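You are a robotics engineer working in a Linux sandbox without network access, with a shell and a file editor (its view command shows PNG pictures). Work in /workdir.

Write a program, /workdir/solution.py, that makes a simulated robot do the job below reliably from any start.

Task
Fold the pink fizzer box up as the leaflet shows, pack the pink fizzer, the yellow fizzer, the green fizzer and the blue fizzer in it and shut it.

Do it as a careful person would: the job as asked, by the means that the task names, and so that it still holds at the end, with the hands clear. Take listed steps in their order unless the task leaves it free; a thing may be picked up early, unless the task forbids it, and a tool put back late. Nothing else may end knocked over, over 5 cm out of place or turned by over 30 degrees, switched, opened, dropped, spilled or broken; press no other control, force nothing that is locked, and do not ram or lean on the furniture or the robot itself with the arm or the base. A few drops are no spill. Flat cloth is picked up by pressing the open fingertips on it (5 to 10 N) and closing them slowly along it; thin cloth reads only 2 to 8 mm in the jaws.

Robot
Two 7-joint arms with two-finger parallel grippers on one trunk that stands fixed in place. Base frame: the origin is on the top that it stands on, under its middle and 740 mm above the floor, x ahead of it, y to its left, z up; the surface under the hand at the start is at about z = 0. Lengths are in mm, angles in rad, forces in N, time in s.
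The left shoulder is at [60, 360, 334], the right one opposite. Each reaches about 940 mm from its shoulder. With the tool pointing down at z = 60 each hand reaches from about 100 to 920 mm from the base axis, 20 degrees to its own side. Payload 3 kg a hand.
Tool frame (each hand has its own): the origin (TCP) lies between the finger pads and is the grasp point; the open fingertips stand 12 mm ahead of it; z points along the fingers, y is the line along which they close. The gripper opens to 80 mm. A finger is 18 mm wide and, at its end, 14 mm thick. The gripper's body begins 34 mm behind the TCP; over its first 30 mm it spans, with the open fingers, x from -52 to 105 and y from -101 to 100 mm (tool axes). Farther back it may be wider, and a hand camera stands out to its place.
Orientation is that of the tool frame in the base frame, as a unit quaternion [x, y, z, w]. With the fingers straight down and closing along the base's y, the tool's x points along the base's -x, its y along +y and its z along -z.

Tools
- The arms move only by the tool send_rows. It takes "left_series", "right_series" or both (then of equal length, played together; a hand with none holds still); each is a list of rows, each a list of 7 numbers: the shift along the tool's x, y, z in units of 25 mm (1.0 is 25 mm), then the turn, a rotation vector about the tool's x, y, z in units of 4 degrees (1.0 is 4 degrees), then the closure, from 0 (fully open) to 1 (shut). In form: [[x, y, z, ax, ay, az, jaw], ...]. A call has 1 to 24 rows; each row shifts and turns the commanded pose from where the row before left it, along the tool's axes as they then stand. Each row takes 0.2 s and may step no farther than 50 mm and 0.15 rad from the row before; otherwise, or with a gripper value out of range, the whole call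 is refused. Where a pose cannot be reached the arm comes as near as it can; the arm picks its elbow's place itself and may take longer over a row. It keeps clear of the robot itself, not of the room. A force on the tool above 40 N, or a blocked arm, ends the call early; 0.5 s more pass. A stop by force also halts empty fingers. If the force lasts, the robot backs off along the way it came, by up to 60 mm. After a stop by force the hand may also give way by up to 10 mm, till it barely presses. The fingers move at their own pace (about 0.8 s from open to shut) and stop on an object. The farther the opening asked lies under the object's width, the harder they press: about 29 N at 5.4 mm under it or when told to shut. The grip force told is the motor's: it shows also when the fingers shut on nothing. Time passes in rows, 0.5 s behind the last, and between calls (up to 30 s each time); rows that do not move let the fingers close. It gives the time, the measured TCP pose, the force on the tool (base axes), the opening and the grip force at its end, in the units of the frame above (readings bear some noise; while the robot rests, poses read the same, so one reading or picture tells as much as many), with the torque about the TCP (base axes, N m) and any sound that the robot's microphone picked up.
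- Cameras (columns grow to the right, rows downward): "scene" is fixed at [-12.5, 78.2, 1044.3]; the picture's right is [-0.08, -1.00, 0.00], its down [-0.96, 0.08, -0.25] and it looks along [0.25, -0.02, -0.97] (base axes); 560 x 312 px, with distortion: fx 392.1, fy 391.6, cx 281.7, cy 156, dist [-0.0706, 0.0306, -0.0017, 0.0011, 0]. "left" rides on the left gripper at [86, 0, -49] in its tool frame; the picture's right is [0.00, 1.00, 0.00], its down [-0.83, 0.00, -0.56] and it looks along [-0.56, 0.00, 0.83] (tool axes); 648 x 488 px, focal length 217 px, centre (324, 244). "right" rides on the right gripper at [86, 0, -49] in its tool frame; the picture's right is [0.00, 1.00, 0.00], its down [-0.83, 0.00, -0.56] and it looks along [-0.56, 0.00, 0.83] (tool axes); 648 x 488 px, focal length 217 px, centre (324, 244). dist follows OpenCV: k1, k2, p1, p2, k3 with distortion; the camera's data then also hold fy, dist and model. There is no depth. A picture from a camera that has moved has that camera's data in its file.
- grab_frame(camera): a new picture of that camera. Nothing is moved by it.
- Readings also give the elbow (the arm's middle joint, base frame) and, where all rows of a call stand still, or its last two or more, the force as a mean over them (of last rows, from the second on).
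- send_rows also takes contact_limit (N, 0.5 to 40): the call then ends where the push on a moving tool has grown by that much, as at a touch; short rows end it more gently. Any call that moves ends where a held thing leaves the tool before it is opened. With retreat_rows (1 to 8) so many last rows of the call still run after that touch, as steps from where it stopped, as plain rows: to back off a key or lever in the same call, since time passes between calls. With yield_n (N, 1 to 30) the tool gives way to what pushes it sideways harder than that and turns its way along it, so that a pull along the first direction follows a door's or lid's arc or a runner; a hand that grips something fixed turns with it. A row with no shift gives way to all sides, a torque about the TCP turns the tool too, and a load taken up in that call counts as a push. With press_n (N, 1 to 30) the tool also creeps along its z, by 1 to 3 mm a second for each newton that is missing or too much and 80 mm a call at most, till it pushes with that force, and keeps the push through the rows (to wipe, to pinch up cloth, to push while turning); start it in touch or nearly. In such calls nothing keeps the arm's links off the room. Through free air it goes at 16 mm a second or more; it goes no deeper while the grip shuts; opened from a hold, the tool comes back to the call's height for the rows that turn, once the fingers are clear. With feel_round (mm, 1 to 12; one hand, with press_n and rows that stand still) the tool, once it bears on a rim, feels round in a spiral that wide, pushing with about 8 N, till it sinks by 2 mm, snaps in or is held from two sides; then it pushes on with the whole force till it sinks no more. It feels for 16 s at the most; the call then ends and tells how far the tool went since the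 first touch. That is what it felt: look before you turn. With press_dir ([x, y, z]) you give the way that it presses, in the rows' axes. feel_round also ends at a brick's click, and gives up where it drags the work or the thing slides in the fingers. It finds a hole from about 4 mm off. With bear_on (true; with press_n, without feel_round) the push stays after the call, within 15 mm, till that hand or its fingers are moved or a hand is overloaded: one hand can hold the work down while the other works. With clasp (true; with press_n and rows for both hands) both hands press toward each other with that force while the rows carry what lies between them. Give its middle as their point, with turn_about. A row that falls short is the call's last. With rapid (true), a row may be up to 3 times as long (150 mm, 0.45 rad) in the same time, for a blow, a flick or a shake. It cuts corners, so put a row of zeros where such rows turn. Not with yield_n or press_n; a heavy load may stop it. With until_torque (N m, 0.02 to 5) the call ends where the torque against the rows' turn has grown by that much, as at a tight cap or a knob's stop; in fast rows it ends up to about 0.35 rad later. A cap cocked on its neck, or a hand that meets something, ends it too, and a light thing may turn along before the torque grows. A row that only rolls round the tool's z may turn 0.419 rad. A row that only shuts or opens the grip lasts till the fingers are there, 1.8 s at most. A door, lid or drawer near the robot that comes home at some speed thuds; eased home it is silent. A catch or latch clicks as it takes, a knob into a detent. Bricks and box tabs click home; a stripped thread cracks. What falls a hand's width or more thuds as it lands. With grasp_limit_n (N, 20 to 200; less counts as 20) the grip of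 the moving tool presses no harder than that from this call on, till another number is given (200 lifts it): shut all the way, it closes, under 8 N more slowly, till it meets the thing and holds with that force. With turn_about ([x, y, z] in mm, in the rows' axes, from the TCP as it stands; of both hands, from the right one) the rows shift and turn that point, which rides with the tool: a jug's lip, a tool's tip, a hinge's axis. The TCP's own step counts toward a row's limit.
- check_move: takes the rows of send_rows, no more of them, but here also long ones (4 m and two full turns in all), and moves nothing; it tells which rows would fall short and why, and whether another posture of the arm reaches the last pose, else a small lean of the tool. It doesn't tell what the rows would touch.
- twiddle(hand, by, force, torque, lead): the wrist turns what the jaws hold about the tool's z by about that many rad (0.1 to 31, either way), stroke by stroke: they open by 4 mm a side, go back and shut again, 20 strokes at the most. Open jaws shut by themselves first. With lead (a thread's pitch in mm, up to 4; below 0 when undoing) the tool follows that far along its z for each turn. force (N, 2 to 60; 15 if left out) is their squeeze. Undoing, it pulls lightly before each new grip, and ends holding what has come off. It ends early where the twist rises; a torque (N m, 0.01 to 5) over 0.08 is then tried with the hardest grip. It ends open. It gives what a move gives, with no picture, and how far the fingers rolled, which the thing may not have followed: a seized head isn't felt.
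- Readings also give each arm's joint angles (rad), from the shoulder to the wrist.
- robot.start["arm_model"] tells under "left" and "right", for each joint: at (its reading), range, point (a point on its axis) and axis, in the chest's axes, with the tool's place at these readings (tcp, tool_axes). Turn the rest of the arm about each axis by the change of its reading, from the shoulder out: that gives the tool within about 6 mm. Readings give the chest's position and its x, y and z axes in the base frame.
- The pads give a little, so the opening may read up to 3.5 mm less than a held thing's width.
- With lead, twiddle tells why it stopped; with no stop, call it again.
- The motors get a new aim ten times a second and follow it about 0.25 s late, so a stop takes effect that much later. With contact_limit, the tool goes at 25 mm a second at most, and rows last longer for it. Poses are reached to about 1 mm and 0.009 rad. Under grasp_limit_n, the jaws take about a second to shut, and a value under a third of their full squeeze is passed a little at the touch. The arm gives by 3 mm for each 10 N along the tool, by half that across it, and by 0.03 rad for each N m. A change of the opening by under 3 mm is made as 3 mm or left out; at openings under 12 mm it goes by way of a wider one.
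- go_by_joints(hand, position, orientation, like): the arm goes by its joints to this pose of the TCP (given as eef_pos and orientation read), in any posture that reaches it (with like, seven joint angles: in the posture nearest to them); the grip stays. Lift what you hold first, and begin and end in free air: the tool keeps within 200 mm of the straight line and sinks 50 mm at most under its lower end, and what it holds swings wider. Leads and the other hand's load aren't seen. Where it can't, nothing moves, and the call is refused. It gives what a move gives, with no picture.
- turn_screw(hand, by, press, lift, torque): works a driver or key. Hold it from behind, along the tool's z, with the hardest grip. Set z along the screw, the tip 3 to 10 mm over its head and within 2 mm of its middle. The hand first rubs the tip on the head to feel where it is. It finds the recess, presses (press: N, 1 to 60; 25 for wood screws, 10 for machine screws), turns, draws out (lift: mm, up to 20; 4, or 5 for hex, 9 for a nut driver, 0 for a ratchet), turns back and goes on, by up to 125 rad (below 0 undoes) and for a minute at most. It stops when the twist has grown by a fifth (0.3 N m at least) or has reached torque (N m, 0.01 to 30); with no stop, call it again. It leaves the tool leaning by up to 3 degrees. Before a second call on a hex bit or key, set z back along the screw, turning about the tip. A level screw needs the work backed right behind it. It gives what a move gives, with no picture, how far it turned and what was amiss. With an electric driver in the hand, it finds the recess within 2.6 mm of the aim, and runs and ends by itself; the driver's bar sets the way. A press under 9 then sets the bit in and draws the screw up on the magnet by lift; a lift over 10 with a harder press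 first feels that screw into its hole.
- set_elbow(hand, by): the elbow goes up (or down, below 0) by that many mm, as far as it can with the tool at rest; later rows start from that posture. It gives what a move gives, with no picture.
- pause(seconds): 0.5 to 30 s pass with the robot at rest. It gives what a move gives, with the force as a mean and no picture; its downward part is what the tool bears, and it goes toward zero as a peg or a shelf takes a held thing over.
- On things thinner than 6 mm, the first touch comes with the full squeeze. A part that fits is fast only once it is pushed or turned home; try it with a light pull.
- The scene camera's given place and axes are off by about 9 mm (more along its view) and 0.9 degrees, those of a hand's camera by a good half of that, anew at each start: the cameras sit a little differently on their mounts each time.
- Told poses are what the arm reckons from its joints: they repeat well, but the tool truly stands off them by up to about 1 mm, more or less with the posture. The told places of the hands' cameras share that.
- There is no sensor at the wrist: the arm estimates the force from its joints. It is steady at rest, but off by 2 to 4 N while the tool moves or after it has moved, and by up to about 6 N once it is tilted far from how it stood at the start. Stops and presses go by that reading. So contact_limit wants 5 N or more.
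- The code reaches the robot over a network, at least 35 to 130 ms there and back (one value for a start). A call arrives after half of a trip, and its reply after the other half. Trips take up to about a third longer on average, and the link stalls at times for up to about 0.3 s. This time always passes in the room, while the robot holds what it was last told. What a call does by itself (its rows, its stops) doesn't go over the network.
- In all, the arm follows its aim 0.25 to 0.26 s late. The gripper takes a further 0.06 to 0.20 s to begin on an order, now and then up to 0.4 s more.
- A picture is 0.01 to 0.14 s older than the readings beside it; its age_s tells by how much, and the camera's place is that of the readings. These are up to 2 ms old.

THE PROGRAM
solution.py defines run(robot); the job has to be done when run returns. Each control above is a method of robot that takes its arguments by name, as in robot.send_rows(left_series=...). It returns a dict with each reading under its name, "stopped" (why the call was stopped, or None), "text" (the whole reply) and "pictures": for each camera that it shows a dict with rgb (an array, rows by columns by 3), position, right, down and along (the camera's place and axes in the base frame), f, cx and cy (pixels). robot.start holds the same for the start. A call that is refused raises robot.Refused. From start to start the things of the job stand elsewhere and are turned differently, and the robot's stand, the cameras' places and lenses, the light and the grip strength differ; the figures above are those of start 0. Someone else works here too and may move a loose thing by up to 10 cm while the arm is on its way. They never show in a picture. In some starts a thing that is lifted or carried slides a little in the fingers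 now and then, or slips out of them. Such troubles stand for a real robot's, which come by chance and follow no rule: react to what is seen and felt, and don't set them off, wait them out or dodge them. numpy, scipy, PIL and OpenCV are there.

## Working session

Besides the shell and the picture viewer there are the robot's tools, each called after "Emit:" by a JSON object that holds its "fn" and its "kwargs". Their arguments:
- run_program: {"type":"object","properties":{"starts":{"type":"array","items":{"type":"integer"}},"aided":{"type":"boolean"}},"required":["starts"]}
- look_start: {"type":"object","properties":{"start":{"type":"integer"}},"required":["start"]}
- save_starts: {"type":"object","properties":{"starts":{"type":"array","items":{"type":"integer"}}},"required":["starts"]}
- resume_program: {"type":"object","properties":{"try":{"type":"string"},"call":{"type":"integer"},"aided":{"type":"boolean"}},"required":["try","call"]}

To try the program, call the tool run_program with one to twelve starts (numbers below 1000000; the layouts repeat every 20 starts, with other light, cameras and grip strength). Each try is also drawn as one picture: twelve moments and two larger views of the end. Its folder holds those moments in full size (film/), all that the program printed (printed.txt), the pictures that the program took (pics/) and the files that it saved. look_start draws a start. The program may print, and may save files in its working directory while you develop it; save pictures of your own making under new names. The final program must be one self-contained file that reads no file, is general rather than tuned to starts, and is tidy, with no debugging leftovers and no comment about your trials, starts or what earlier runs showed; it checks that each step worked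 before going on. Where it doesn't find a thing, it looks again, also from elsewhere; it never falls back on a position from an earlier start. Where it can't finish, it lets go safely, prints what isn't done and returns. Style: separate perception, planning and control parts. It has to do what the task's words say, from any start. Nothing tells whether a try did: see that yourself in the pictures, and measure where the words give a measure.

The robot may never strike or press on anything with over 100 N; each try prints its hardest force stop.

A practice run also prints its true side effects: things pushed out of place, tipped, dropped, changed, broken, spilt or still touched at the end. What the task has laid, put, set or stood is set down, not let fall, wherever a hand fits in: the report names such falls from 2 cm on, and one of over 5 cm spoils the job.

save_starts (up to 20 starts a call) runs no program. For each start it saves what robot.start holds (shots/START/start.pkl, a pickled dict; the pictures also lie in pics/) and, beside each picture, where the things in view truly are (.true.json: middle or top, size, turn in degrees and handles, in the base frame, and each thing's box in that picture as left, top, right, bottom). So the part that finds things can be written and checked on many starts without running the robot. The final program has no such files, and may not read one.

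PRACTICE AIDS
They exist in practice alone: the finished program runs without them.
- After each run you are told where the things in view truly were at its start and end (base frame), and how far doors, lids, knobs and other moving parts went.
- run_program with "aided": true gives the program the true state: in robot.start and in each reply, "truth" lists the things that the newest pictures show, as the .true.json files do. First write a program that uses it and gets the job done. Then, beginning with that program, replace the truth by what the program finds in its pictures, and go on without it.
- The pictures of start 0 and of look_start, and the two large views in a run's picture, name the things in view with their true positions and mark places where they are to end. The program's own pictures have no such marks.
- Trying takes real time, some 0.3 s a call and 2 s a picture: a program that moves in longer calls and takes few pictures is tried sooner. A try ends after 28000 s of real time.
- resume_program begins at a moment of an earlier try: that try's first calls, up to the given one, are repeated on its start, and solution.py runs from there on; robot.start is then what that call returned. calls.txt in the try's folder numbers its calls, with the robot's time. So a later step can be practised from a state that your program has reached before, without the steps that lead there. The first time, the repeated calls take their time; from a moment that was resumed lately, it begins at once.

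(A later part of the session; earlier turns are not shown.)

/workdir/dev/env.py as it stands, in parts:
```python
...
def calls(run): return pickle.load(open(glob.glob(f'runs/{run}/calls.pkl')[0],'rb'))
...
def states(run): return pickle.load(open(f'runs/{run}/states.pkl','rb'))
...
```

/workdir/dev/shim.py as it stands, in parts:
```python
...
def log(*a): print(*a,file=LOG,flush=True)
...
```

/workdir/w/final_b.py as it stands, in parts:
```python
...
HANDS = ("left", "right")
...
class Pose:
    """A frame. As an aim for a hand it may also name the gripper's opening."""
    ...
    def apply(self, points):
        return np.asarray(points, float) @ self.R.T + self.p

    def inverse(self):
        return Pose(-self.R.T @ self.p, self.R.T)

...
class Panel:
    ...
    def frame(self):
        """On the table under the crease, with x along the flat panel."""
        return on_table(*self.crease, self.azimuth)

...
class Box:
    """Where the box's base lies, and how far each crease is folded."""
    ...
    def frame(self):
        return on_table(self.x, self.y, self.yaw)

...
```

Emit:
{"fn": "resume_program", "kwargs": {"try": "121_start162", "call": 348, "aided": true}}

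```text
start 162: the program ran to its end; ended at 824 s after 68 calls; force stops 0; side effects: none; picture: runs/123_start162/film.png
truly, at the start (base frame, mm): pink fizzer box middle [314.0, -41.0, 2.0], turned -126.0 degrees; pink fizzer middle [286.0, 306.0, 13.0], turned 44.0 degrees; yellow fizzer middle [340.0, 359.0, 13.0], turned 44.0 degrees; green fizzer middle [233.0, 361.0, 13.0], turned 44.0 degrees; blue fizzer middle [288.0, 414.0, 13.0], turned 44.0 degrees; fizzer box leaflet middle [592.0, 205.0, 133.0], turned -92.0 degrees; pink fizzer box left back ear middle [451.0, -14.0, 2.0], turned to 0.0 degrees (shut 90.0, open 0.0); pink fizzer box left lid wing middle [521.0, -77.0, 2.0], turned to 0.0 degrees (shut 90.0, open 0.0); pink fizzer box left side middle [375.0, 42.0, 2.0], turned to 0.0 degrees (shut 90.0, open 0.0); pink fizzer box back wall middle [391.0, -97.0, 2.0], turned to -0.0 degrees (shut 90.0, open 0.0); pink fizzer box lid middle [464.0, -151.0, 2.0], turned to 0.0 degrees (shut 90.0, open 0.0); pink fizzer box left front ear middle [296.0, 100.0, 2.0], turned to -0.0 degrees (shut 90.0, open 0.0); pink fizzer box lid flap middle [534.0, -202.0, 2.0], turned to 0.0 degrees (shut 90.0, open 0.0)
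truly, at the end (base frame, mm): pink fizzer box middle [357.0, -2.0, 2.0], turned 179.0 degrees; pink fizzer middle [286.0, 306.0, 13.0], turned 44.0 degrees; pink fizzer box inside top [357.0, -3.0, 3.0], turned 179.0 degrees; yellow fizzer middle [340.0, 359.0, 13.0], turned 44.0 degrees; green fizzer middle [233.0, 361.0, 13.0], turned 44.0 degrees; blue fizzer middle [288.0, 414.0, 13.0], turned 44.0 degrees; pink fizzer box wall top middle [359.0, 69.0, 45.0], turned to 86.4 degrees (shut 90.0, open 0.0); pink fizzer box front wall middle [359.0, 73.0, 23.0], turned to 89.3 degrees (shut 90.0, open 0.0); pink fizzer box inner wall middle [359.0, 65.0, 24.0], turned to 92.6 degrees (shut 90.0, open 0.0); pink fizzer box left lid wing middle [445.0, -193.0, 7.0], turned to 21.0 degrees (shut 90.0, open 0.0); pink fizzer box lid middle [353.0, -188.0, 2.0], turned to 0.0 degrees (shut 90.0, open 0.0); pink fizzer box lid flap middle [350.0, -274.0, 2.0], turned to 0.2 degrees (shut 90.0, open 0.0); pink fizzer box right lid wing middle [274.0, -189.0, 18.0], turned to 84.2 degrees (shut 90.0, open 0.0); pink fizzer box left back ear middle [413.0, -76.0, 23.0], turned to 85.6 degrees (shut 90.0, open 0.0); pink fizzer box right side middle [275.0, 0.0, 23.0], turned to 88.9 degrees (shut 90.0, open 0.0); pink fizzer box left side middle [439.0, -4.0, 23.0], turned to 89.6 degrees (shut 90.0, open 0.0)
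truly, parts that move: pink fizzer box left back ear turns from 90 (shut) to 0 (open) degrees: 0 at the start, 0 to 85.7 on the way, 85.6 at the end; pink fizzer box left lid wing turns from 90 (shut) to 0 (open) degrees: 0 at the start, 0 to 46.9 on the way, 21 at the end; pink fizzer box left side turns from 90 (shut) to 0 (open) degrees: 0 at the start, 0 to 89.7 on the way, 89.6 at the end; pink fizzer box back wall turns from 90 (shut) to 0 (open) degrees: -0 at the start, -0.2 to -0 on the way, -0 at the end; pink fizzer box lid turns from 90 (shut) to 0 (open) degrees: 0 at the start, 0 to 0.1 on the way, 0 at the end; pink fizzer box left front ear turns from 90 (shut) to 0 (open) degrees: -0 at the start, -0 to -0 on the way, -0 at the end; pink fizzer box lid flap turns from 90 (shut) to 0 (open) degrees: 0 at the start, 0 to 0.2 on the way, 0.2 at the end; pink fizzer box wall top turns from 90 (shut) to 0 (open) degrees: 86.5 at the start, 86.4 to 86.5 on the way, 86.4 at the end
Stopped, because practice ends. Not done: the lid's wings and flap are not folded; the fizzers are not all packed; the lid is not shut.
```

```bash
cd /workdir && sh dev/wl
```

```text
runs/123_start162
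== folding the left lid wing up  rc lc
  push -25 0.7 r[20.4 -1.   1.6] w80 F[28 -2  5] fw=89 wt=86 iw=93 Rs=89 RFe=90 RBe=90 Ls=90 LFe=90 LBe=86 box
  up r[15.6 -1.2 17.4] w80 F[23 -1  4] Lw=28 box=345,-10,2/177/0
  up r[12.4 -0.6 22.7] w80 F[19 -2  4] Lw=38
  prised Lw=16 box=352,-6,2/180/0
  fold r[15.6 -0.8 20.1] w42 F[ 9 -3 -1] l[97.2  0.4  1. ] w77 F[11 -2  4] Lw=47 box=344,-6,2/179/0
== folding the right lid wing up  lc rc
  push -36 0.6 l[10.5  1.6  0.9] w80 F[26 -2  5] Lw=34 box=369,-6,2/-179/0
   resync left [-12.8  -0.6  -3.5] [-20.9   0.1   0.1] 3.0
  up l[8.3 0.4 9.5] w80 F[21  0  0] Rw=15 Lw=36 box=371,-5,2/-180/0
   resync left [-15.1  -0.5  -7.5] [-20.8   0.1   0.1] 3.3
   HALT n=390 left hand: row 1 (row 1: the arm would meet the other arm; short by 8.0 mm and 0.052 rad)
  up l[8.3 0.4 9.6] w80 F[21  0  0]
   resync left [3.7 0.5 1.7] [-0.8  1.3  0.3] 0.7
  prised Rw=4 Lw=21 box=354,-4,2/179/0
  push -37 0.2 l[10.7  1.7  0.6] w80 F[25 -2  7] Lw=33 box=372,-5,2/179/0
  up l[ 8.4  0.9 10. ] w80 F[24  0  2] Rw=20 Lw=35 box=374,-4,2/179/0
   resync left [-16.2  -1.   -6.8] [-23.4   0.2   2.4] 3.0
  up l[ 8.4  0.9 10.1] w80 F[23  0  2]
   resync left [3.3 0.6 2.3] [-1.1  1.   1.1] 1.0
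  prised Rw=8 Lw=21 box=356,-3,2/179/0
  fold l[-23.2   0.7  13.2] w40 F[3 0 6] r[96.3  0.1  3.6] w79 F[ 8 -3  1] Rw=142 Lw=24 box=361,-2,2/179/0
GIVE UP practice ends
```

```bash
cd /workdir && grep -l "arm near the other arm" runs/*/log.txt runs/*/printed.txt; for d in runs/10[6-9]_* runs/11[0-8]_*; do [ -f $d/log.txt ] && awk -v d=$d '/^==/{on=($0 ~ /lid wing/); t=$4" "$(NF-1)" "$NF} on&&/HALT/&&!/would meet|its end/{print d,t,$0}' $d/log.txt | cut -c1-150; done; python3 - <<'E'
import glob,re
for d in sorted(glob.glob('runs/10[6-9]_*')+glob.glob('runs/11[0-8]_*')):
    try: L=open(d+'/log.txt').read().split('\n')
    except: continue
    on=False;o=''
    for l in L:
        if l.startswith('=='):
            on='lid wing' in l
            if on:o+=' |'
        if on and l.startswith('  up'):
            m=re.search(r'\[(.*?)\].*F\[(.*?)\]',l); w=re.findall(r'[RL]w=\d+',l)
            o+=' z%.0f/F%s'%(float(m[1].split()[2]),m[2].split()[0])
        if on and 'prised' in l: o+=';'
    if 'z' in o: print(d[5:],o.replace(' | |',''))
E
```

```text
runs/069_start13/log.txt
runs/104_start28/log.txt
runs/107_start49 right lc rc    HALT n=475 stopped in row 14 (left hand): the force on the tool passed its limit at 41 N (the reading
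runs/107_start49 right lc rc    HALT n=524 stopped in row 12 (right hand): the force on the tool passed its limit at 40 N (the readin
runs/107_start49 right lc rc    HALT n=747 stopped in row 10 (left hand): the force on the tool passed its limit at 40 N (the reading
runs/114_start105 right lc rc    HALT n=441 stopped in row 5 (right hand): the force on the tool passed its limit at 40 N (the readings are from [-5 -
runs/114_start105 right lc rc    HALT n=446 left hand: row 2 (row 2: the arm is stretched; short by 30.0 mm and 0.0 rad)
runs/114_start105 right lc rc    HALT n=447 left hand: row 1 (row 1: the arm is stretched; short by 29.0 mm and 0.0 rad)
runs/114_start105 right lc rc    HALT n=450 left hand: row 1 (row 1: the arm is stretched; short by 17.0 mm and 0.0 rad)
runs/114_start105 right lc rc    HALT n=451 left hand: row 1 (row 1: the arm is stretched; short by 20.0 mm and 0.0 rad)
runs/114_start105 right lc rc    HALT n=453 left hand: row 1 (row 1: the arm is stretched; short by 23.0 mm and 0.0 rad)
runs/114_start105 right lc rc    HALT n=454 left hand: row 1 (row 1: the arm is stretched; short by 22.0 mm and 0.0 rad)
runs/114_start105 right lc rc    HALT n=456 left hand: row 1 (row 1: the arm is stretched; short by 24.0 mm and 0.0 rad)
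runs/114_start105 right lc rc    HALT n=457 left hand: row 1 (row 1: the arm is stretched; short by 23.0 mm and 0.0 rad)
runs/114_start105 right lc rc    HALT n=459 left hand: row 1 (row 1: the arm is stretched; short by 25.0 mm and 0.0 rad)
runs/114_start105 right lc rc    HALT n=460 left hand: row 1 (row 1: the arm is stretched; short by 23.0 mm and 0.0 rad)
runs/114_start105 right lc rc    HALT n=462 left hand: row 1 (row 1: the arm is stretched; short by 27.0 mm and 0.0 rad)
runs/114_start105 right lc rc    HALT n=463 left hand: row 1 (row 1: the arm is stretched; short by 24.0 mm and 0.0 rad)
runs/114_start110 left rc lc    HALT n=369 stopped in row 3 (left hand): the force on the tool passed its limit at 40 N (the readings are from  [-1 -2
runs/114_start113 left rc lc    HALT n=317 stopped in row 3 (left hand): the force on the tool passed its limit at 40 N (the readings are from  [0 0 0
runs/115_start133 left rc lc    HALT n=315 stopped in row 4 (left hand): the force on the tool passed its limit at 40 N (the readings are from  [ 0 -1
107_start22  | z16/F-3 z18/F-3; z15/F19 z19/F-2; z18/F18 z24/F14; | z17/F20 z22/F18;
107_start37  | z19/F21 z20/F20; z12/F21 z16/F22; |
107_start49  | z14/F1 z18/F0; z15/F0 z19/F0; z20/F18 z24/F13; | z11/F10 z15/F10; z14/F7 z18/F10; | z14/F-1 z14/F-1; z16/F1 z16/F1; | z14/F0 z14/F0; | z18/F1 z20/F3; z16/F3 z19/F3; z17/F1 z19/F4; | z17/F1 z21/F3; z16/F1 z20/F3; z16/F0 z21/F-1; | z13/F0 z16/F1; z17/F0 z22/F1; z17/F0 z22/F1; | z14/F1 z14/F0; z17/F0 z16/F0;
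107_start55  | z16/F0 z20/F1; z15/F1 z20/F-1; z15/F1 z20/F0; | z15/F0 z15/F0; z19/F20 z19/F20; | z17/F21 z21/F4; |
108_start60  | z19/F21 z24/F18; | z12/F21 z15/F22; z13/F22 z13/F22; |
108_start61  | z14/F23 z14/F23; z18/F19 z18/F19; | z18/F22 z23/F18; |
108_start68  | z15/F23 z15/F23; z16/F19 z17/F16; | z18/F21 z24/F18;
108_start69  | z17/F21 z18/F22; | z17/F22 z23/F19; |
108_start70  | z19/F20 z21/F20; | z11/F23 z12/F22; z14/F20 |
108_start72  | z17/F25 z24/F21; | z18/F24 z23/F20; |
108_start75  | z13/F24 z13/F24; z15/F21 z16/F20; | z17/F20 z23/F16; |
108_start76  | z18/F20 z23/F18; | z13/F22 z13/F21; z14/F21 z14/F21; |
108_start77  | z18/F24 z18/F24; | z20/F18 z15/F13; |
108_start79  | z18/F23 z22/F21; | z12/F18 | z13/F23 z19/F21; |
109_start82  | z16/F21 z17/F21; | z21/F18 z25/F17; |
109_start83  | z18/F21 z23/F18; | z13/F20 z13/F20; z13/F21
109_start85  | z20/F18 z25/F16; | z12/F23 | z12/F21 z15/F20; z14/F18 z15/F18;
109_start86  | z15/F2 z19/F4; z20/F18 z24/F16; | z11/F24 z11/F23; z12/F23 z12/F23; |
109_start87  | z18/F21 z23/F17; | z13/F22 z13/F22; z16/F20 z16/F20; |
109_start89  | z15/F4 z17/F7; z20/F16 z23/F11; | z12/F21 z12/F21; z12/F20 z12/F20;
109_start91  | z20/F19 z25/F17; | z11/F22 | z12/F20 z12/F20; z11/F20
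109_start93  | z18/F21 z23/F19; | z12/F24 | z13/F23 z15/F21; z15/F17 |
109_start94  | z17/F24 z17/F23; | z13/F23 z14/F23; z15/F24 z15/F24;
109_start95  | z18/F22 z23/F18; | z16/F22 z23/F19; |
114_start100  | z18/F23 z23/F22; | z18/F19 z23/F17; |
114_start101  | z18/F23 z23/F19; | z18/F19 z22/F15; |
114_start104  | z20/F21 z24/F19; | z12/F22 z12/F22; z13/F20 z13/F20;
114_start105  | z18/F21 z24/F17; | z12/F21 z12/F20; z13/F20 z13/F20
114_start106  | z20/F21 z19/F2; | z10/F24 z16/F21; |
114_start110  | z17/F21 z19/F3; | z18/F24 z22/F19 | z20/F17 z13/F16;
114_start111  | z15/F24 z15/F24; z19/F19 z19/F19; | z16/F22 z21/F21; |
114_start113  | z19/F26 z16/F-1; | z13/F23 z13/F23; z15/F20 z15/F20; |
114_start115  | z13/F22 z14/F22; z16/F21 z16/F21; | z18/F19 z23/F15;
114_start117  | z18/F23 z23/F19; | z12/F23 z12/F23; z15/F22 z15/F22; |
114_start118  | z14/F23 z14/F23; z16/F22 z16/F22; | z18/F20 z23/F17;
114_start119  | z18/F23 z23/F22; | z11/F22 z11/F22; z13/F21 z13/F21;
115_start122  | z20/F23 z18/F5; | z13/F22 z14/F23; z14/F22 z14/F22; |
115_start123  | z20/F20 z25/F16; | z10/F21 z10/F21; z11/F22 z11/F22; |
115_start125  | z19/F23 z26/F20; | z18/F20 z23/F17; |
115_start127  | z15/F22 z15/F22; z17/F20 z18/F20; | z16/F21 z22/F18; |
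115_start128  | z17/F22 z23/F20; | z11/F24 z11/F24; z14/F20 z14/F20;
115_start129  | z20/F21 z22/F0; | z13/F20 z13/F20; z16/F19 z16/F19; |
115_start132  | z20/F20 z25/F15; | z16/F23 z19/F9; |
115_start133  | z19/F22 z16/F2; | z12/F20 z13/F21; z14/F18 z15/F17; |
115_start134  | z15/F23 z15/F23; z18/F20 z18/F20; | z20/F21 z24/F19; |
115_start135  | z17/F25 z24/F20; | z18/F22 z23/F19; |
115_start136  | z19/F24 z22/F0; | z10/F23 z10/F23; z11/F21 z11/F21; |
115_start138  | z17/F25 z23/F21; | z19/F21 z24/F17; |
```

```bash
cd /workdir && grep -B12 -A3 "n=441" runs/114_start105/log.txt | cut -c1-170; cat > dev/t.py <<'E'
from env import *
np.set_printoptions(precision=1,suppress=True)
def ends(P,sgn):
    pts=P.apply([(0,y,z) for y in(-101,101) for z in (-34,-64,-95)]); pts=pts[np.argsort(pts[:,0]*sgn)[-3:]]; return pts[np.argsort(pts[:,2])]
for d in sorted(glob.glob('runs/11[4578]_*')+glob.glob('runs/123_*')):
    run=d[5:]
    try: ST=states(run); C=calls(run)
    except Exception: continue
    for c in C:
        n=c[-1]
        if not any(k<n for k in ST): continue
        b=Box(*ST[max(k for k in ST if k<n)]['box']); F=b.frame.inverse()
        H=sorted(HANDS,key=lambda h:-F.apply(c[3][h][0])[0]); L,R=[F@Pose(*c[3][h]) for h in H]
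        if abs(L.p[1]-198)<15 and abs(R.p[1]-198)<15 and abs(L.R[0,1])>.9 and abs(R.R[0,1])>.9 and max(L.p[2],R.p[2])<60:
            g=ends(L,-1)[:,0]-ends(R,1)[:,0]
            if g.min()<3 or (run=='114_start105' and 438<n<443):
                print(run,n,H[0][0],L.p,'%.1f'%np.degrees(np.arcsin(-L.R[0,2])),R.p,'%.1f'%np.degrees(np.arcsin(-R.R[0,2])),'gap',g,*[(F.R@c[4][h]).round() for h in H])
E
python3 dev/t.py
```

```text
   resync left [-12.7   0.1  -3.8] [-20.6   0.    1. ] 2.0
  up l[ 7.8  0.2 11.8] w80 F[21  1  1] Rw=20 box=371,-4,2/178/0
   HALT n=429 left hand: row 1 (row 1: the arm would meet the other arm; short by 8.0 mm and 0.035 rad)
  up l[ 7.7  0.2 11.9] w80 F[20  1  1]
   resync left [11.1 -0.6  0.3] [-0.1  0.4  1.2] 0.6
   resync right [ 0.2  0.5 -3.7] [1.3 0.5 0.2] 0.1
  prised Rw=8 Lw=22 box=351,-3,2/178/0
  push -40 2.1 l[8.7 1.  1.4] w80 F[26  0  5] Lw=36 box=372,-4,2/178/0
   resync left [-13.   -0.4  -1.7] [-19.8  -0.5   5.9] 2.5
  up l[ 4.9  0.7 13. ] w80 F[20  1  6] Rw=30 Lw=38 box=373,-4,2/178/0
   HALT n=440 left hand: row 1 (row 1: the arm would meet the other arm; short by 8.0 mm and 0.052 rad)
  up l[ 4.9  0.7 13.1] w80 F[20  1  6]
   HALT n=441 stopped in row 5 (right hand): the force on the tool passed its limit at 40 N (the readings are from [-5 -1  2] [7 1 1]
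   TROUBLE stopped in row 5 (right hand): the force on the tool passed 
   resync right [-4.1  0.6 -1.1] [-0.8  0.4 -0.7] 0.3
   HALT n=446 left hand: row 2 (row 2: the arm is stretched; short by 30.0 mm and 0.0 rad)
114_start100 389 l [180.  200.4  19.7] -0.2 [-37.  198.9  28.9] 8.5 gap [11.   6.4  1.7] [20.  2. 10.] [-17.   2.   5.]
114_start100 390 l [178.6 200.6  22.8] -0.2 [-36.9 198.8  29. ] 8.6 gap [9.4 4.8 0. ] [18.  2. 10.] [-17.   2.   5.]
114_start105 439 l [ 41.1 198.9  21.9] -4.5 [-179.7  198.5   22.3] 0.7 gap [16.1 13.4 10.6] [20.  1.  6.] [-20.   0.  11.]
114_start105 440 l [ 41.1 198.9  22. ] -4.5 [-179.7  198.4   22.3] 0.7 gap [16.  13.4 10.6] [20.  1.  6.] [-20.  -0.  11.]
114_start105 441 l [ 44.  198.7  21.3] -5.0 [-178.6  198.1   24.3] 0.3 gap [17.8 15.  12.1] [5. 1. 2.] [-7. -1.  1.]
114_start105 442 l [ 44.2 198.7  21.3] -4.9 [-178.3  198.1   24.3] 0.5 gap [17.7 14.9 12. ] [7. 1. 2.] [-9. -1.  3.]
114_start106 380 l [169.  198.3  12.7] -0.6 [-41.7 198.1  25.5] 7.2 gap [ 4.8  0.7 -3.5] [5. 1. 5.] [-2.  1.  3.]
114_start106 381 l [169.2 197.8  14.2] -0.9 [-41.1 198.7  24.5] 6.8 gap [ 4.4  0.4 -3.8] [ 5.  2. -1.] [-2.  1.  3.]
114_start110 321 l [ 39.7 197.6  26.3] -7.2 [-169.7  198.2   12.5] 0.2 gap [ 3.8  0.  -3.9] [ 3.  2. -2.] [-5. -3.  4.]
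114_start110 322 l [ 39.6 198.   27.4] -6.9 [-169.9  198.2   14.3] 0.2 gap [ 4.   0.3 -3.5] [ 6.  1. -1.] [-6. -0. -0.]
114_start110 368 l [180.7 199.6  21.2] -0.5 [-37.2 197.4  28.4] 8.3 gap [11.7  7.1  2.4] [20.  2.  8.] [-19.  -0.   7.]
114_start110 369 l [175.5 199.2  20.6] -0.1 [-35.4 197.8  27. ] 7.6 gap [ 5.2  1.2 -3. ] [1. 2. 1.] [-2. -1. -2.]
114_start110 370 l [175.5 199.1  20.4] -0.3 [-35.6 197.5  27.1] 7.6 gap [ 5.2  1.1 -3.2] [1. 2. 1.] [-2. -1. -1.]
114_start110 371 l [175.3 199.1  46.4] -0.3 [-35.4 197.   59.3] 7.6 gap [ 4.9  0.8 -3.5] [0. 1. 0.] [ 1. -2. -1.]
114_start110 397 l [178.7 199.5  17.2] -1.0 [-37.1 198.1  26.8] 7.8 gap [9.6 5.  0.3] [19.  2.  5.] [-17.  -1.   8.]
114_start110 398 l [177.4 198.9  14. ] -0.2 [-31.3 200.9  20.7] 5.9 gap [ 3.6  0.4 -2.9] [16.  4. -1.] [-16.  -3.   1.]
114_start110 399 l [178.  198.3  15. ] -0.6 [-30.2 201.2  20.1] 5.3 gap [ 3.1  0.1 -3.1] [16.  4. -6.] [-18.  -4.   8.]
114_start110 407 l [172.5 198.2  15.1] -1.1 [-31.2 198.   14.2] -1.5 gap [2.  2.2 2.4] [7. 1. 1.] [-9. -1.  5.]
114_start110 408 l [175.3 198.5  15.4] -1.1 [-25.  198.3  14. ] -1.5 gap [-1.4 -1.2 -1. ] [13.  1.  2.] [-12.  -0.   1.]
114_start110 409 l [175.3 198.5  15.3] -1.1 [-25.  198.3  14. ] -1.5 gap [-1.4 -1.2 -1. ] [13.  1.  2.] [-13.  -0.   1.]
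114_start113 317 l [170.8 197.9  13.3] -0.8 [-40.9 197.9  22.4] 7.8 gap [ 5.5  1.  -3.7] [ 0.  0. -0.] [1. 1. 1.]
114_start113 318 l [169.7 198.1  13.5] -0.7 [-41.4 197.9  22.2] 7.6 gap [ 5.1  0.7 -3.7] [ 4.  1. -2.] [-2.  0.  1.]
114_start115 512 l [179.  199.5  19.7] -0.2 [-36.1 198.4  29.3] 8.1 gap [9.2 4.8 0.3] [20. -0. 11.] [-15.   2.   8.]
114_start115 513 l [178.1 199.6  21.7] -0.2 [-36.  198.3  29.4] 8.2 gap [ 8.2  3.8 -0.8] [18.  1. 10.] [-14.   2.   8.]
114_start118 495 l [180.8 200.   19.3] -0.2 [-37.2 198.3  29.2] 8.4 gap [12.   7.4  2.8] [21. -1.  9.] [-17.   2.   8.]
114_start118 496 l [179.5 199.9  21.9] -0.2 [-37.1 198.3  29.3] 8.4 gap [10.6  6.   1.4] [20. -3.  9.] [-17.   1.   8.]
115_start122 373 l [170.  198.2  12.4] -0.2 [-39.3 197.9  24.5] 7.1 gap [ 3.7 -0.  -3.9] [ 5. -2.  3.] [-5. -0. -1.]
115_start122 374 l [170.3 197.6  13.5] -0.7 [-39.  198.   24.4] 6.7 gap [ 3.6 -0.2 -4.1] [ 6. -1. -1.] [-5. -1.  1.]
115_start125 395 l [179.3 200.3  20. ] -0.2 [-37.  199.5  29.2] 8.4 gap [10.3  5.8  1.2] [22. -2. 14.] [-17.   0.   7.]
115_start125 396 l [177.8 200.3  22.6] -0.2 [-36.9 199.5  29.3] 8.4 gap [ 8.7  4.2 -0.4] [20. -1. 12.] [-17.   0.   8.]
115_start127 361 l [179.7 199.9  21.8] -0.4 [-37.8 199.5  27.8] 8.3 gap [11.4  6.8  2.1] [18.  1.  9.] [-18.  -0.   5.]
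115_start129 336 l [171.7 198.6  13.4] -0.6 [-45.5 197.6  27.7] 8.1 gap [11.1  6.6  1.9] [2. 1. 1.] [ 0. -0.  0.]
115_start129 337 l [167.1 198.1  13. ] -0.6 [-43.5 197.6  25.9] 7.5 gap [ 4.7  0.5 -3.9] [ 6. -1.  2.] [-2. -0.  1.]
115_start132 399 l [ 38.  198.4  26.3] -7.2 [-172.2  198.5   15.1] 0.0 gap [ 4.7  0.9 -3. ] [ 9.  2. -2.] [-7. -1.  2.]
115_start132 400 l [ 37.4 198.3  26.9] -6.8 [-172.7  198.2   17.3] 0.3 gap [ 4.5  0.8 -3.1] [9. 2. 0.] [-7. -0.  0.]
115_start133 315 l [171.  198.2  13.2] -0.9 [-41.  198.7  23. ] 7.7 gap [ 5.8  1.3 -3.3] [ 0.  1. -1.] [-2.  1.  0.]
115_start133 316 l [169.8 198.3  13.7] -0.9 [-41.2 198.8  22.4] 7.2 gap [ 5.   0.8 -3.6] [ 4.  2. -2.] [-3.  1.  2.]
115_start134 388 l [181.5 199.8  18.4] -0.5 [-35.  198.4  30.1] 8.5 gap [10.2  5.5  0.6] [22.  0.  9.] [-19.   1.   8.]
115_start134 389 l [179.9 199.8  22.2] -0.4 [-34.9 198.4  30.2] 8.5 gap [ 8.6  3.9 -0.9] [21. -0.  9.] [-19.   1.   8.]
115_start135 543 l [180.2 200.1  18.7] -0.4 [-37.6 199.1  28.8] 8.5 gap [11.7  7.   2.2] [20. -1. 12.] [-19.  -2.   8.]
115_start135 544 l [178.7 200.1  21.5] -0.3 [-37.4 199.1  28.9] 8.5 gap [10.   5.4  0.6] [18.  1. 11.] [-19.  -2.   9.]
115_start136 341 l [170.7 198.2  13. ] -0.9 [-41.3 197.9  28. ] 7.8 gap [ 5.8  1.3 -3.4] [-1.  1.  2.] [ 0. -1.  1.]
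115_start136 342 l [167.9 197.7  14.5] -1.1 [-40.3 198.1  26.8] 7.3 gap [ 2.1 -2.2 -6.8] [-1. -1. -1.] [-2. -1.  2.]
115_start138 450 l [179.2 199.9  19.7] -0.4 [-37.2 198.7  29.5] 8.8 gap [10.2  5.4  0.5] [22.  1. 11.] [-17.   1.   8.]
115_start138 451 l [177.9 199.7  22.6] -0.4 [-36.9 198.9  30. ] 8.6 gap [ 8.7  4.  -0.8] [20.  0.  9.] [-17.   1.   9.]
```

```bash
cd /workdir; ls; ls src w | head -80; diff -r src src_120; wc -l w/final_b.py; cat dev/fin; cat dev/wx; cat dev/wl
```

```text
__pycache__
dev
looks.pkl
pics
runs
shots
shots.pkl
solution.py
src
src_108
src_109
src_114
src_115
src_119
src_120
start0
w
src:
10_geometry.py
20_perception.py
30_planning.py
40_control.py
50_steps.py
60_job.py

w:
1.txt
2.txt
a.png
b.png
dry0.log
dry1.log
dry10.log
dry11.log
dry12.log
dry13.log
dry14.log
dry15.log
dry16.log
dry17.log
dry18.log
dry19.log
dry2.log
dry3.log
dry4.log
dry5.log
dry6.log
dry7.log
dry8.log
dry9.log
fail1.pkl
fail15.pkl
fail17.pkl
fail19.pkl
fail5.pkl
final_a.py
final_b.py
fit_102_start35.pkl
fit_103_start3.pkl
fit_103_start4.pkl
fit_103_start6.pkl
map0.pkl
map14.pkl
map4.pkl
map6.pkl
map7.pkl
map9.pkl
maps.log
mos.npy
s0.png
s1.png
s2.png
s3.png
sights.pkl
diff -r src/50_steps.py src_120/50_steps.py
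207d206
<     ANGLES = np.linspace(0, 24, 14), np.linspace(26, PRISE, 4)
306c305
<             for angles in self.ANGLES:
---
>             for angles in (np.linspace(0, 24, 14), np.linspace(26, self.PRISE, 4)):
2237 w/final_b.py
python3 - <<'PY'
import glob,ast,re,collections
parts=[''.join(l for l in open(p) if '# DEV' not in l).strip('\n') for p in sorted(glob.glob('/workdir/src/[1-6]*.py'))]
s='\n\n\n'.join(parts)+'\n'
open('/workdir/solution.py','w').write(s)
t=ast.parse(s)
L=s.split('\n'); print(len(L),'lines; longest',max(map(len,L)),[i+1 for i,l in enumerate(L) if len(l)>120 or l!=l.rstrip()])
loads=collections.Counter([n.id for n in ast.walk(t) if isinstance(n,ast.Name) and isinstance(n.ctx,ast.Load)]+[n.attr for n in ast.walk(t) if isinstance(n,ast.Attribute) and isinstance(n.ctx,ast.Load)])
defs=set()
for n in ast.walk(t):
    if isinstance(n,(ast.FunctionDef,ast.ClassDef)): defs.add(n.name)
    elif isinstance(n,ast.alias): defs.add((n.asname or n.name).split('.')[0])
    elif isinstance(n,ast.Name) and isinstance(n.ctx,ast.Store): defs.add(n.id)
    elif isinstance(n,ast.Attribute) and isinstance(n.ctx,ast.Store): defs.add(n.attr)
print('unused',[d for d in defs if not loads[d] and not d.startswith('_')])
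for f in ast.walk(t):
    if isinstance(f,ast.FunctionDef):
        st={n.id for n in ast.walk(f) if isinstance(n,ast.Name) and isinstance(n.ctx,ast.Store)}|{a.arg for a in f.args.args}
        ld={n.id for n in ast.walk(f) if isinstance(n,ast.Name) and isinstance(n.ctx,ast.Load)}
        u=st-ld-{'_','self','cls'}
        if u: print(' local',f.lineno,f.name,u)
import builtins
args={a.arg for n in ast.walk(t) if isinstance(n,ast.arguments) for a in n.args+n.kwonlyargs+[x for x in (n.vararg,n.kwarg) if x]}
print('undefined',{n.id for n in ast.walk(t) if isinstance(n,ast.Name) and isinstance(n.ctx,ast.Load)}-defs-args-set(dir(builtins)))
PY
# usage: sh dev/wx <run> <n> "<python>" : resume with a variant, stop once both wings have been started
cat > dev/f3.py <<P
WINGS=FOLDING["the lid's wings and flap are not folded"][0][:2]
FA=FoldAgainstStop
$3
_att=Job.attempt; CNT=[0]
def attempt(j,s):
    CNT[0]+=s in WINGS
    if min(j.eyes.box.folds[w.name] for w in WINGS)>12 or CNT[0]>3: raise Trouble("practice ends")
    _att(j,s)
Job.attempt=attempt
P
sh dev/rs f3 $1 $2
d=$(ls -d runs/* | tail -1); echo $d; grep -v "stayed\|^seen\|slide\|gap\|head pan" $d/log.txt | cut -c1-110
```

```bash
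cd /workdir; sed -n 190,400p src/50_steps.py
```

```text
        take_wall(hand, self.spot)
        hand.go(*[pose.moved(z=2) for pose in self.stroke], self.stroke[-1])
        st('  dragged', hand)  # DEV
        hand.frame = hand.frame @ self.stroke[-1] @ self.spot.inverse()
        leave_wall(hand)


class FoldAgainstStop:
    """Folds an outer panel far over, while the other hand stops the blank's opposite edge.

    Nothing fits under a flat panel. So a pad is first pushed hard against its edge and
    draws it up by friction, while the other finger keeps the rest down. That leaves the
    edge high enough for the pad to get behind it and to take it round the crease.
    """

    PUSH, BEAR = 28.0, 4.0
    FLAT, STARTED, PRISE, HALFWAY = 7.0, 12.0, 32.0, 52.0
    ANGLES = np.linspace(0, 24, 14), np.linspace(26, PRISE, 4)

    def __init__(self, name, opposite, angles, *stations):
        """`angles` tells how far to fold, where the panel should then stay, and how much will do."""
        self.name, self.opposite, self.length, self.stations = name, opposite, BLANK[name].length, stations
        self.overfold, self.staying, self.enough = angles
        self.title = f"folding the {name} up"
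        # Across a short span both hands shift outward, by way of their openings, so as to stay apart.
        span = np.linalg.norm(BLANK[name].frame.p - BLANK[opposite].frame.p) + self.length + BLANK[opposite].length
        self.opening, self.stop_opening = np.clip([span - 168, 2 * (275 - span)], 16, WIDE)

    def outcome(self, box):
        return box.folded({self.name: self.staying if box.folds[self.opposite] >= self.STARTED else 21.0})

    def due(self, box, tries):
        folds = box.folds
        if any(folds[name] > 25 for name in CREASES if BLANK[name].parent == self.name):
            return False
        if folds[self.opposite] < self.STARTED:
            return folds[self.name] < self.STARTED
        return folds[self.name] < self.enough - 3 * max(0, tries - 2)

    def prising(self, angle, reach=0.0, level=0.0):
        """The pad against the cut edge of the panel when that is bent by `angle`."""
        roll = -np.degrees((self.length * sind(min(angle, 25)) - CARD) / (self.opening + FINGER))
        return pad_at(self.length * cosd(angle) + reach, level + self.length * sind(angle), roll, self.opening)

    def folding(self, angle):
        """The pad behind the panel's edge; it is aimed deeper by what the arms give."""
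        roll = np.interp(angle, (70, 135), (5, 20))
        give = np.interp(angle, (25, 50, 125, 150), (18, 10, 7, 0))
        slope = min(90 - roll, 90) if angle < 90 - roll else angle
        x = self.length * cosd(angle) + CARD / 2 * sind(angle) - 9 * cosd(slope)
        z = self.length * sind(angle) + CARD / 2 * (1 - cosd(angle)) - 9 * sind(slope)
        return pad_at(x - give, max(z, 4), roll, 40)

    def stopping(self, box):
        """The other hand above its place, as a stop while prising, and while folding."""
        opposite, fold = BLANK[self.opposite], box.folds[self.opposite]
        if fold > 35:
            return [flanks_at(opposite.length * cosd(min(fold, 70)) + 14, 16),
                    flanks_at(4, 6.5, 4), flanks_at(4, 9)]
        edge = opposite.length * (cosd(fold) + 0.38 * sind(fold))
        place = back_at(edge + 2, -1.3 if fold < self.STARTED else 2, -1, self.stop_opening)
        return [place.moved(x=14, z=14), place, place]

    def drift(self, box):
        """How far a half-raised opposite panel pushes the blank away from the stop."""
        fold = box.folds[self.opposite]
        return 1.2 * max(0, BLANK[self.opposite].length * cosd(fold) - 7) * (fold > 35)

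    def roles(self, box):
        above, firm, leaning = self.stopping(box)
        drift = self.drift(box)
        worker = Role(BLANK[self.name].frame, [self.folding(max(box.folds[self.name], 12)).moved(x=30 + drift),
                                               self.folding(90), self.folding(self.overfold)],
                      manners(leans=(0, -18, 18)))
        stop = Role(BLANK[self.opposite].frame, [above, leaning],
                    manners([0] if box.folds[self.opposite] > 35 else [0, 180]), hand_gap=-40)
        if box.folds[self.name] < self.FLAT:
            worker.keys[:1] = self.prising(0, 12 + drift, 2), self.prising(self.PRISE)
            worker.manners = manners()
            stop.keys.insert(1, firm)
        return [worker, stop]

    def play(self, box, worker, stop):
        above, firm, leaning = self.stopping(box)
        together({worker: [self.roles(box)[0].keys[0].moved(z=12)], stop: [above]}, step=20)
        if box.folds[self.name] < self.FLAT:
            self.prise(worker, stop, firm, self.drift(box))
        set_down(stop, leaning)
        start = max(box.folds[self.name], 12)
        end = self.overfold if box.folds[self.opposite] >= self.STARTED else self.HALFWAY
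        arc = [self.folding(angle) for angle in np.arange(end, start - 3, -7)]
        behind = self.folding(start).moved(x=26 + self.drift(box))
        worker.go(behind.moved(x=4, z=12), behind, step=4)
        worker.go(*arc[::-1], step=6)
        if end == self.overfold:
            worker.drive.wait(SETTING_TIME)
        st('  fold', worker, stop, pt=(0, 20, 12))  # DEV
        worker.go(*arc[:len(arc) // 2], arc[len(arc) // 2].moved(x=15), step=12)
        stop.go(leaning.moved(z=5), leaning.moved(z=5), above)

    def prise(self, hand, stop, place, least_drift):
        pad, risen = (0, self.opening / 2, TIP), 0.0
        for drift in least_drift + np.array([0, 2, 4]):
            set_down(stop, place)
            hand.go(self.prising(0, 9 + drift, 4), self.prising(0, 8 + drift, -1.5), step=3)
            table = level = top = hand.pose.apply(pad)[2]
            reach = -14.0
            for _ in range(6):
                hand.go(self.prising(0, reach, level - self.BEAR / STIFFNESS), step=1.5)
                if hand.force[0] > self.PUSH - 3:
                    break
                reach -= min(8.0, 2 * (self.PUSH - hand.force[0]) / STIFFNESS)
                level -= 0.7 * (self.BEAR - hand.force[2]) / STIFFNESS
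            st('  push %.0f %.1f' % (reach, level), hand, pt=pad)  # DEV
            if hand.pose.apply(pad)[0] < self.length - 35:
                raise Trouble(f"the pad slid over the {self.name}")
            for angles in self.ANGLES:
                with suppress(Halted):
                    hand.go(*[self.prising(angle, reach, level) for angle in angles])
                st('  up', hand, pt=pad)  # DEV
                top = hand.pose.apply(pad)[2] if hand.force[0] > self.PUSH / 2 else top
            stop.go(place.moved(z=3), step=2)
            hand.go(self.prising(self.PRISE, 8, 12), step=4)
            st('  prised')  # DEV
            risen += top - table
            if risen > 0.42 * self.length:
                return
        raise Trouble(f"the {self.name} slipped off the pad")


class FoldEar:
    """Sweeps an ear in with shut fingers, while the other hand holds the far end down.

    The hand turns with the ear. The fingers' sloping backs would tilt the side inward and
    dig the ear's corner into the blank; their flanks don't.
    """

    stations = [(320, -160, 188)]

    def __init__(self, name, spot):
        self.name, self.title = name, f"turning the {name} in"
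        self.hold = Role(Pose(), [tool_at((*spot, CARD), width=WIDE)], manners((0, 90, 180, 270), (-18, 18)))
        self.overfold, self.staying, self.enough = (136, 85, 74) if "front" in name else (143, 90, 86)

    @classmethod
    def choices(cls):
        return [cls(name, (x * np.sign(BLANK[name].crease[0]), y)) for name in CREASES if "ear" in name
                for x, y in ((-45, 227), (0, 199) if "front" in name else (-25, -112))]

    def outcome(self, box):
        return box.folded({self.name: self.staying})

    def due(self, box, tries):
        return box.folds[self.name] < self.enough - 3 * tries

    def sweep(self, box):
        ear, poses = BLANK[self.name], []
        mirror = np.array([*np.sign(ear.crease), 1])
        for angle in np.linspace(-16, self.overfold, 22):
            side = box.folds[ear.parent] + np.interp(angle, (0, 20, 60), (0, 4, -2))
            radius, height = (np.interp(angle, (40, 110), ends) for ends in ((42, 35), (13, 21)))
            root = np.array([81.5 + 38 * cosd(side), 70.7, height])
            point = root + radius * heading(90 + angle) + 15 * heading(angle)
            x, y, _ = heading(np.clip(angle, 5, 65)) * mirror
            poses.append(tool_at(point * mirror, np.degrees(np.arctan2(y, x)), width=0))
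        return poses

    def roles(self, box):
        return [Role(Pose(), self.sweep(box)[::7]), self.hold]

    def play(self, box, worker, holder):
        holder.press(*self.hold.keys, 16)
        sweep = self.sweep(box)
        worker.go(sweep[0].raised_to(75), *sweep, step=25)
        worker.drive.wait(SETTING_TIME)
        st('  ear', worker, holder)  # DEV
        worker.go(*sweep[:10:-2])


class RaiseWall:
    """One hand lifts the box by a side, so that the other gets under the far end of a wall's strip."""

    LIFT = 31.0

    def __init__(self, name, word):
        self.name, self.side, self.title = name, f"{word} side", f"raising the {name}"
        self.front, sign = name == "front wall", 1 if word == "right" else -1
        if self.front:
            self.strip, self.end, self.aside, self.run_up = 92.0, 70.0, 52 * sign, 20.0
            self.pinch, self.stations = pinch_at(45 * sign, 8 * sign), [(325, -205, 180)]
        else:
            self.strip, self.end, self.aside, self.run_up = 181.0, 95.0, -45 * sign, 46.0
            self.pinch, self.stations = pinch_at(-10 * sign, -15 * sign), [(335, -130, 185)]

    def outcome(self, box):
        return box.folded({self.name: 31} if self.front else {self.name: 41, "lid": 8})

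    def due(self, box, tries):
        return box.folds[self.name] + box.curl / 2 < 14 if self.front else box.folds[self.name] < 24

    def under(self, angle):
        x, z = self.strip * cosd(angle) - 8, max(12, self.strip * sind(angle) - 9)
        if self.front:
            return flanks_at(x, z, 20, 10).moved(y=self.aside)
        upright = np.interp(angle, (25, 85), (0, 1))
        return finger_at(x + 9 * upright, self.aside, z + 2 - 21 * upright, 27)

    def roles(self, box):
        return [Role(BLANK[self.name].frame,
                     [self.under(0).moved(x=self.run_up), self.under(self.end / 2), self.under(self.end)]),
                Role(BLANK[self.side].frame, [self.pinch])]
```

```bash
cd /workdir; cat src/60_job.py
```

```text
# ======================================================================================
# The job
# ======================================================================================

RAISE_LID = [RaiseWall("back wall", word) for word in HANDS]
SHUT = [Shut(word) for word in HANDS]
# The stages in the leaflet's order. Within a stage, a group comes after the groups before it.
FOLDING = {
    "the sides are not folded up":
        [[FoldAgainstStop(f"{word} side", f"{OTHER[word]} side", (148, 81, 72), (320, -188, 176), (320, -180, 2))
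          for word in HANDS]],
    "the ears are not turned in": [FoldEar.choices()],
    "the front wall is not latched":
        [[RaiseWall("front wall", word) for word in HANDS], [RollFront(word) for word in HANDS]],
    "the lid's wings and flap are not folded":
        [[FoldAgainstStop(f"{word} lid wing", f"{OTHER[word]} lid wing", (161, 88, 87), (322, 0, 175))
          for word in HANDS] + [FoldAgainstStop("lid flap", "front wall", (96, 62, 40), (345, -60, 190))]],
}
MOST_TRIES, MOST_MOVES = 7, 40


class Job:
    def __init__(self, robot):
        self.drive, self.planner, self.eyes = Drive(robot), Planner(robot.start), Eyes()
        self.tries, self.set_down, self.false_alarm = Counter(), set(), False

    def travel(self, goals):
        """Takes the arms through free air to `goals`, by another route where one is refused."""
        barred = []
        for _ in range(8):
            moves, gap = self.planner.route(self.drive.postures(), goals, barred)
            if gap < -8:
                hand, shift = self.planner.way_out(self.drive.postures(), goals)
                log('   way out', hand, shift, '%.0f' % gap)  # DEV
                with suppress(Halted):
                    self.drive.move({hand: [self.drive.aims[hand].moved(*shift)]}, step=25)
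                barred = []
                continue
            try:
                for hand, pose, posture in moves:
                    self.drive.by_joints(hand, pose, posture)
                return
            except Halted:
                barred.append(pose)
        raise Trouble("there is no clear way for the arms")

    def climb(self, rises):
        shifts = self.planner.way_up(self.drive.postures(), rises)
        paths = {hand: [self.drive.aims[hand].moved(*shifts[hand]).opened(WIDE)] for hand in HANDS}
        try:
            self.drive.move(paths, step=30)
        except Halted:
            for hand in HANDS:
                with suppress(Halted):
                    self.drive.move({hand: paths[hand]}, step=30)

    def let_go(self):
        """Opens the fingers wherever they may be pinching the card."""
        aims = self.drive.aims
        with suppress(Halted):
            self.drive.move({hand: [aim.opened(max(aim.width, 30))] for hand, aim in aims.items()})

    def rise(self):
        """Takes the hands straight up out of the box, then apart to the travel height."""
        aims = self.drive.aims
        if min(aim.p[2] for aim in aims.values()) < 70:
            with suppress(Halted):
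                self.drive.move({hand: [aims[hand].raised_to(75)] for hand in HANDS}, step=25)
        for _ in range(3):
            rises = {hand: max(0, TRAVEL_HEIGHT - aims[hand].p[2]) for hand in HANDS}
            if max(rises.values()) > 15:
                self.climb(rises)

    def views_from(self, poses):
        self.travel({hand: (pose, self.planner.easy_posture(hand, pose)) for hand, pose in poses.items()})
        return [self.eyes.view(hand, self.drive.picture(hand)) for hand in HANDS]

    def survey(self):
        """Looks the table over from several sides, and from farther out if something is missing."""
        with suppress(Halted):
            self.drive.move({hand: [self.drive.aims[hand].raised_to(350)] for hand in HANDS})
        views = [view for poses in SURVEY for view in self.views_from(poses)]
        for poses in (WATCH, ASIDE, AWAY):
            views += self.views_from(poses)
            if self.eyes.survey(views):
                self.planner.set_obstacles(self.eyes.obstacles)
                return
        raise Trouble("the flat box, the leaflet and the four fizzers were not all found")

    def look(self, expected, fizzers):
        """Finds the box again, and the fizzers if asked; from elsewhere too where that isn't sure."""
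        self.rise()
        views, found = [], False
        for poses in (WATCH, *SURVEY, ASIDE, AWAY):
            views += self.views_from(poses)
            if not found:
                box, sureness = self.eyes.find_box(views, expected)
                seen(box, sureness)  # DEV
                found = sureness > (0.88 if len(views) < 8 else 0.65)
                if found:
                    self.eyes.move_box(box)
            if found and (not fizzers or self.eyes.find_fizzers(views)):
                self.planner.set_obstacles(self.eyes.obstacles)
                return
        raise Trouble(f"{'a fizzer' if found else 'the box'} was not found again")

    def attempt(self, step):
        """Brings the hands to a step, plays it unless the box has been moved, and looks at what came of it."""
        box, roles = self.eyes.box, step.roles(self.eyes.box)
        cast = self.planner.cast(box.frame, roles) or self.planner.cast(box.frame, roles, -0.7)
        expected, alarm = box, False
        if not cast:
            raise Trouble(f"the arms have no room for {step.title}")
        log('==', step.title, step.way[-1] if hasattr(step, 'way') else '', *[c.hand[0] + mn(c.manner) for c in cast])  # DEV
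        try:
            self.travel(goals_of(cast))
            hands = [Hand(self.drive, course.hand, box.frame @ role.frame, course.manner)
                     for course, role in zip(cast, roles)]
            together({hand: [role.keys[0].raised_to(90)] for hand, role in zip(hands, roles)}, step=25)
            jq(self)  # DEV
            if isinstance(step, Pack):
                self.set_down.discard(step.colour)
            elif not self.false_alarm:
                alarm = not self.eyes.box_has_stayed([self.eyes.view(hand.name, hand.picture()) for hand in hands])
            if not alarm:
                expected = step.outcome(box)
                step.play(box, *hands)
            if isinstance(step, Pack):
                self.set_down.add(step.colour)
        except Trouble as trouble:
            print(f"While {step.title}: {trouble}")
            log('   TROUBLE', str(trouble)[:60])  # DEV
            if re.search("out of reach|blocked|no clear way", str(trouble)):
                self.planner.failed += [course for course in cast[:len(roles)]
                                        if f"{OTHER[course.hand]} hand" not in str(trouble)]
            self.let_go()
        self.look(expected, isinstance(step, Pack) or step in RAISE_LID)
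        self.false_alarm = alarm and apart(box.place, self.eyes.box.place) < 4

    def uncover(self):
        """Frees the blank of cloth that it would otherwise drag along."""
        for again in (False, True, True):
            step, obstacles = Uncover.needed(self.eyes.box, self.eyes.fixed, again), self.eyes.obstacles
            if not step:
                return
            cloth = np.linalg.norm(obstacles - self.eyes.box.frame.apply(step.spot.p), axis=1) < 170
            self.planner.set_obstacles(obstacles[~cloth])
            self.attempt(step)
            self.survey()

    def work_off(self, due_steps):
        """Does steps, sliding the box to where there is room for them, until none is due."""
        for _ in range(MOST_MOVES):
            steps = due_steps()
            if not steps:
                return
            step = plan_move(self.planner, self.eyes.box, steps, (Drag, Shove))
            self.tries[step.title] += step in steps
            if self.tries[step.title] > MOST_TRIES:
                break
            self.attempt(step)
        raise Trouble(f"{step.title} did not work")

    def first_due(self, groups):
        due = [[step for step in group if step.due(self.eyes.box, self.tries[step.title])] for group in groups]
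        return next(filter(None, due), [])

    def due_packing(self):
        """A fizzer in the box comes first if it is in the way or was not set down there."""
        inside = [colour for colour in COLOURS if self.eyes.box.holds(self.eyes.fizzers[colour])]
        for colour in inside:
            if colour not in self.set_down or colour in Pack.misplaced(self.eyes):
                steps = Pack.choices(self.eyes, self.planner, colour)
                if steps and self.tries[steps[0].title] < MOST_TRIES - 2:
                    return steps
        waiting = [colour for colour in COLOURS if colour not in inside]
        for spare, colour in itertools.product((0, -0.7), waiting):
            steps = Pack.choices(self.eyes, self.planner, colour, spare)
            if steps:
                return steps
        if waiting:
            raise Trouble(f"no hand gets at the {waiting[0]} fizzer")
        return []


def run(robot):
    job = Job(robot)
    stages = {lack: partial(job.first_due, groups) for lack, groups in FOLDING.items()}
    stages["the fizzers are not all packed"] = lambda: job.first_due([RAISE_LID]) or job.due_packing()
    stages["the lid is not shut"] = partial(job.first_due, [RAISE_LID, SHUT])
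    try:
        resume(job, stages)  # DEV
        job.survey()
        job.uncover()
        for lack in list(stages):
            job.work_off(stages[lack])
            del stages[lack]
        print("The box is folded, packed and shut.")
    except Trouble as trouble:
        job.let_go()
        job.rise()
        print(f"Stopped, because {trouble}. Not done: {'; '.join(stages)}.")
        log('GIVE UP', trouble)  # DEV
```

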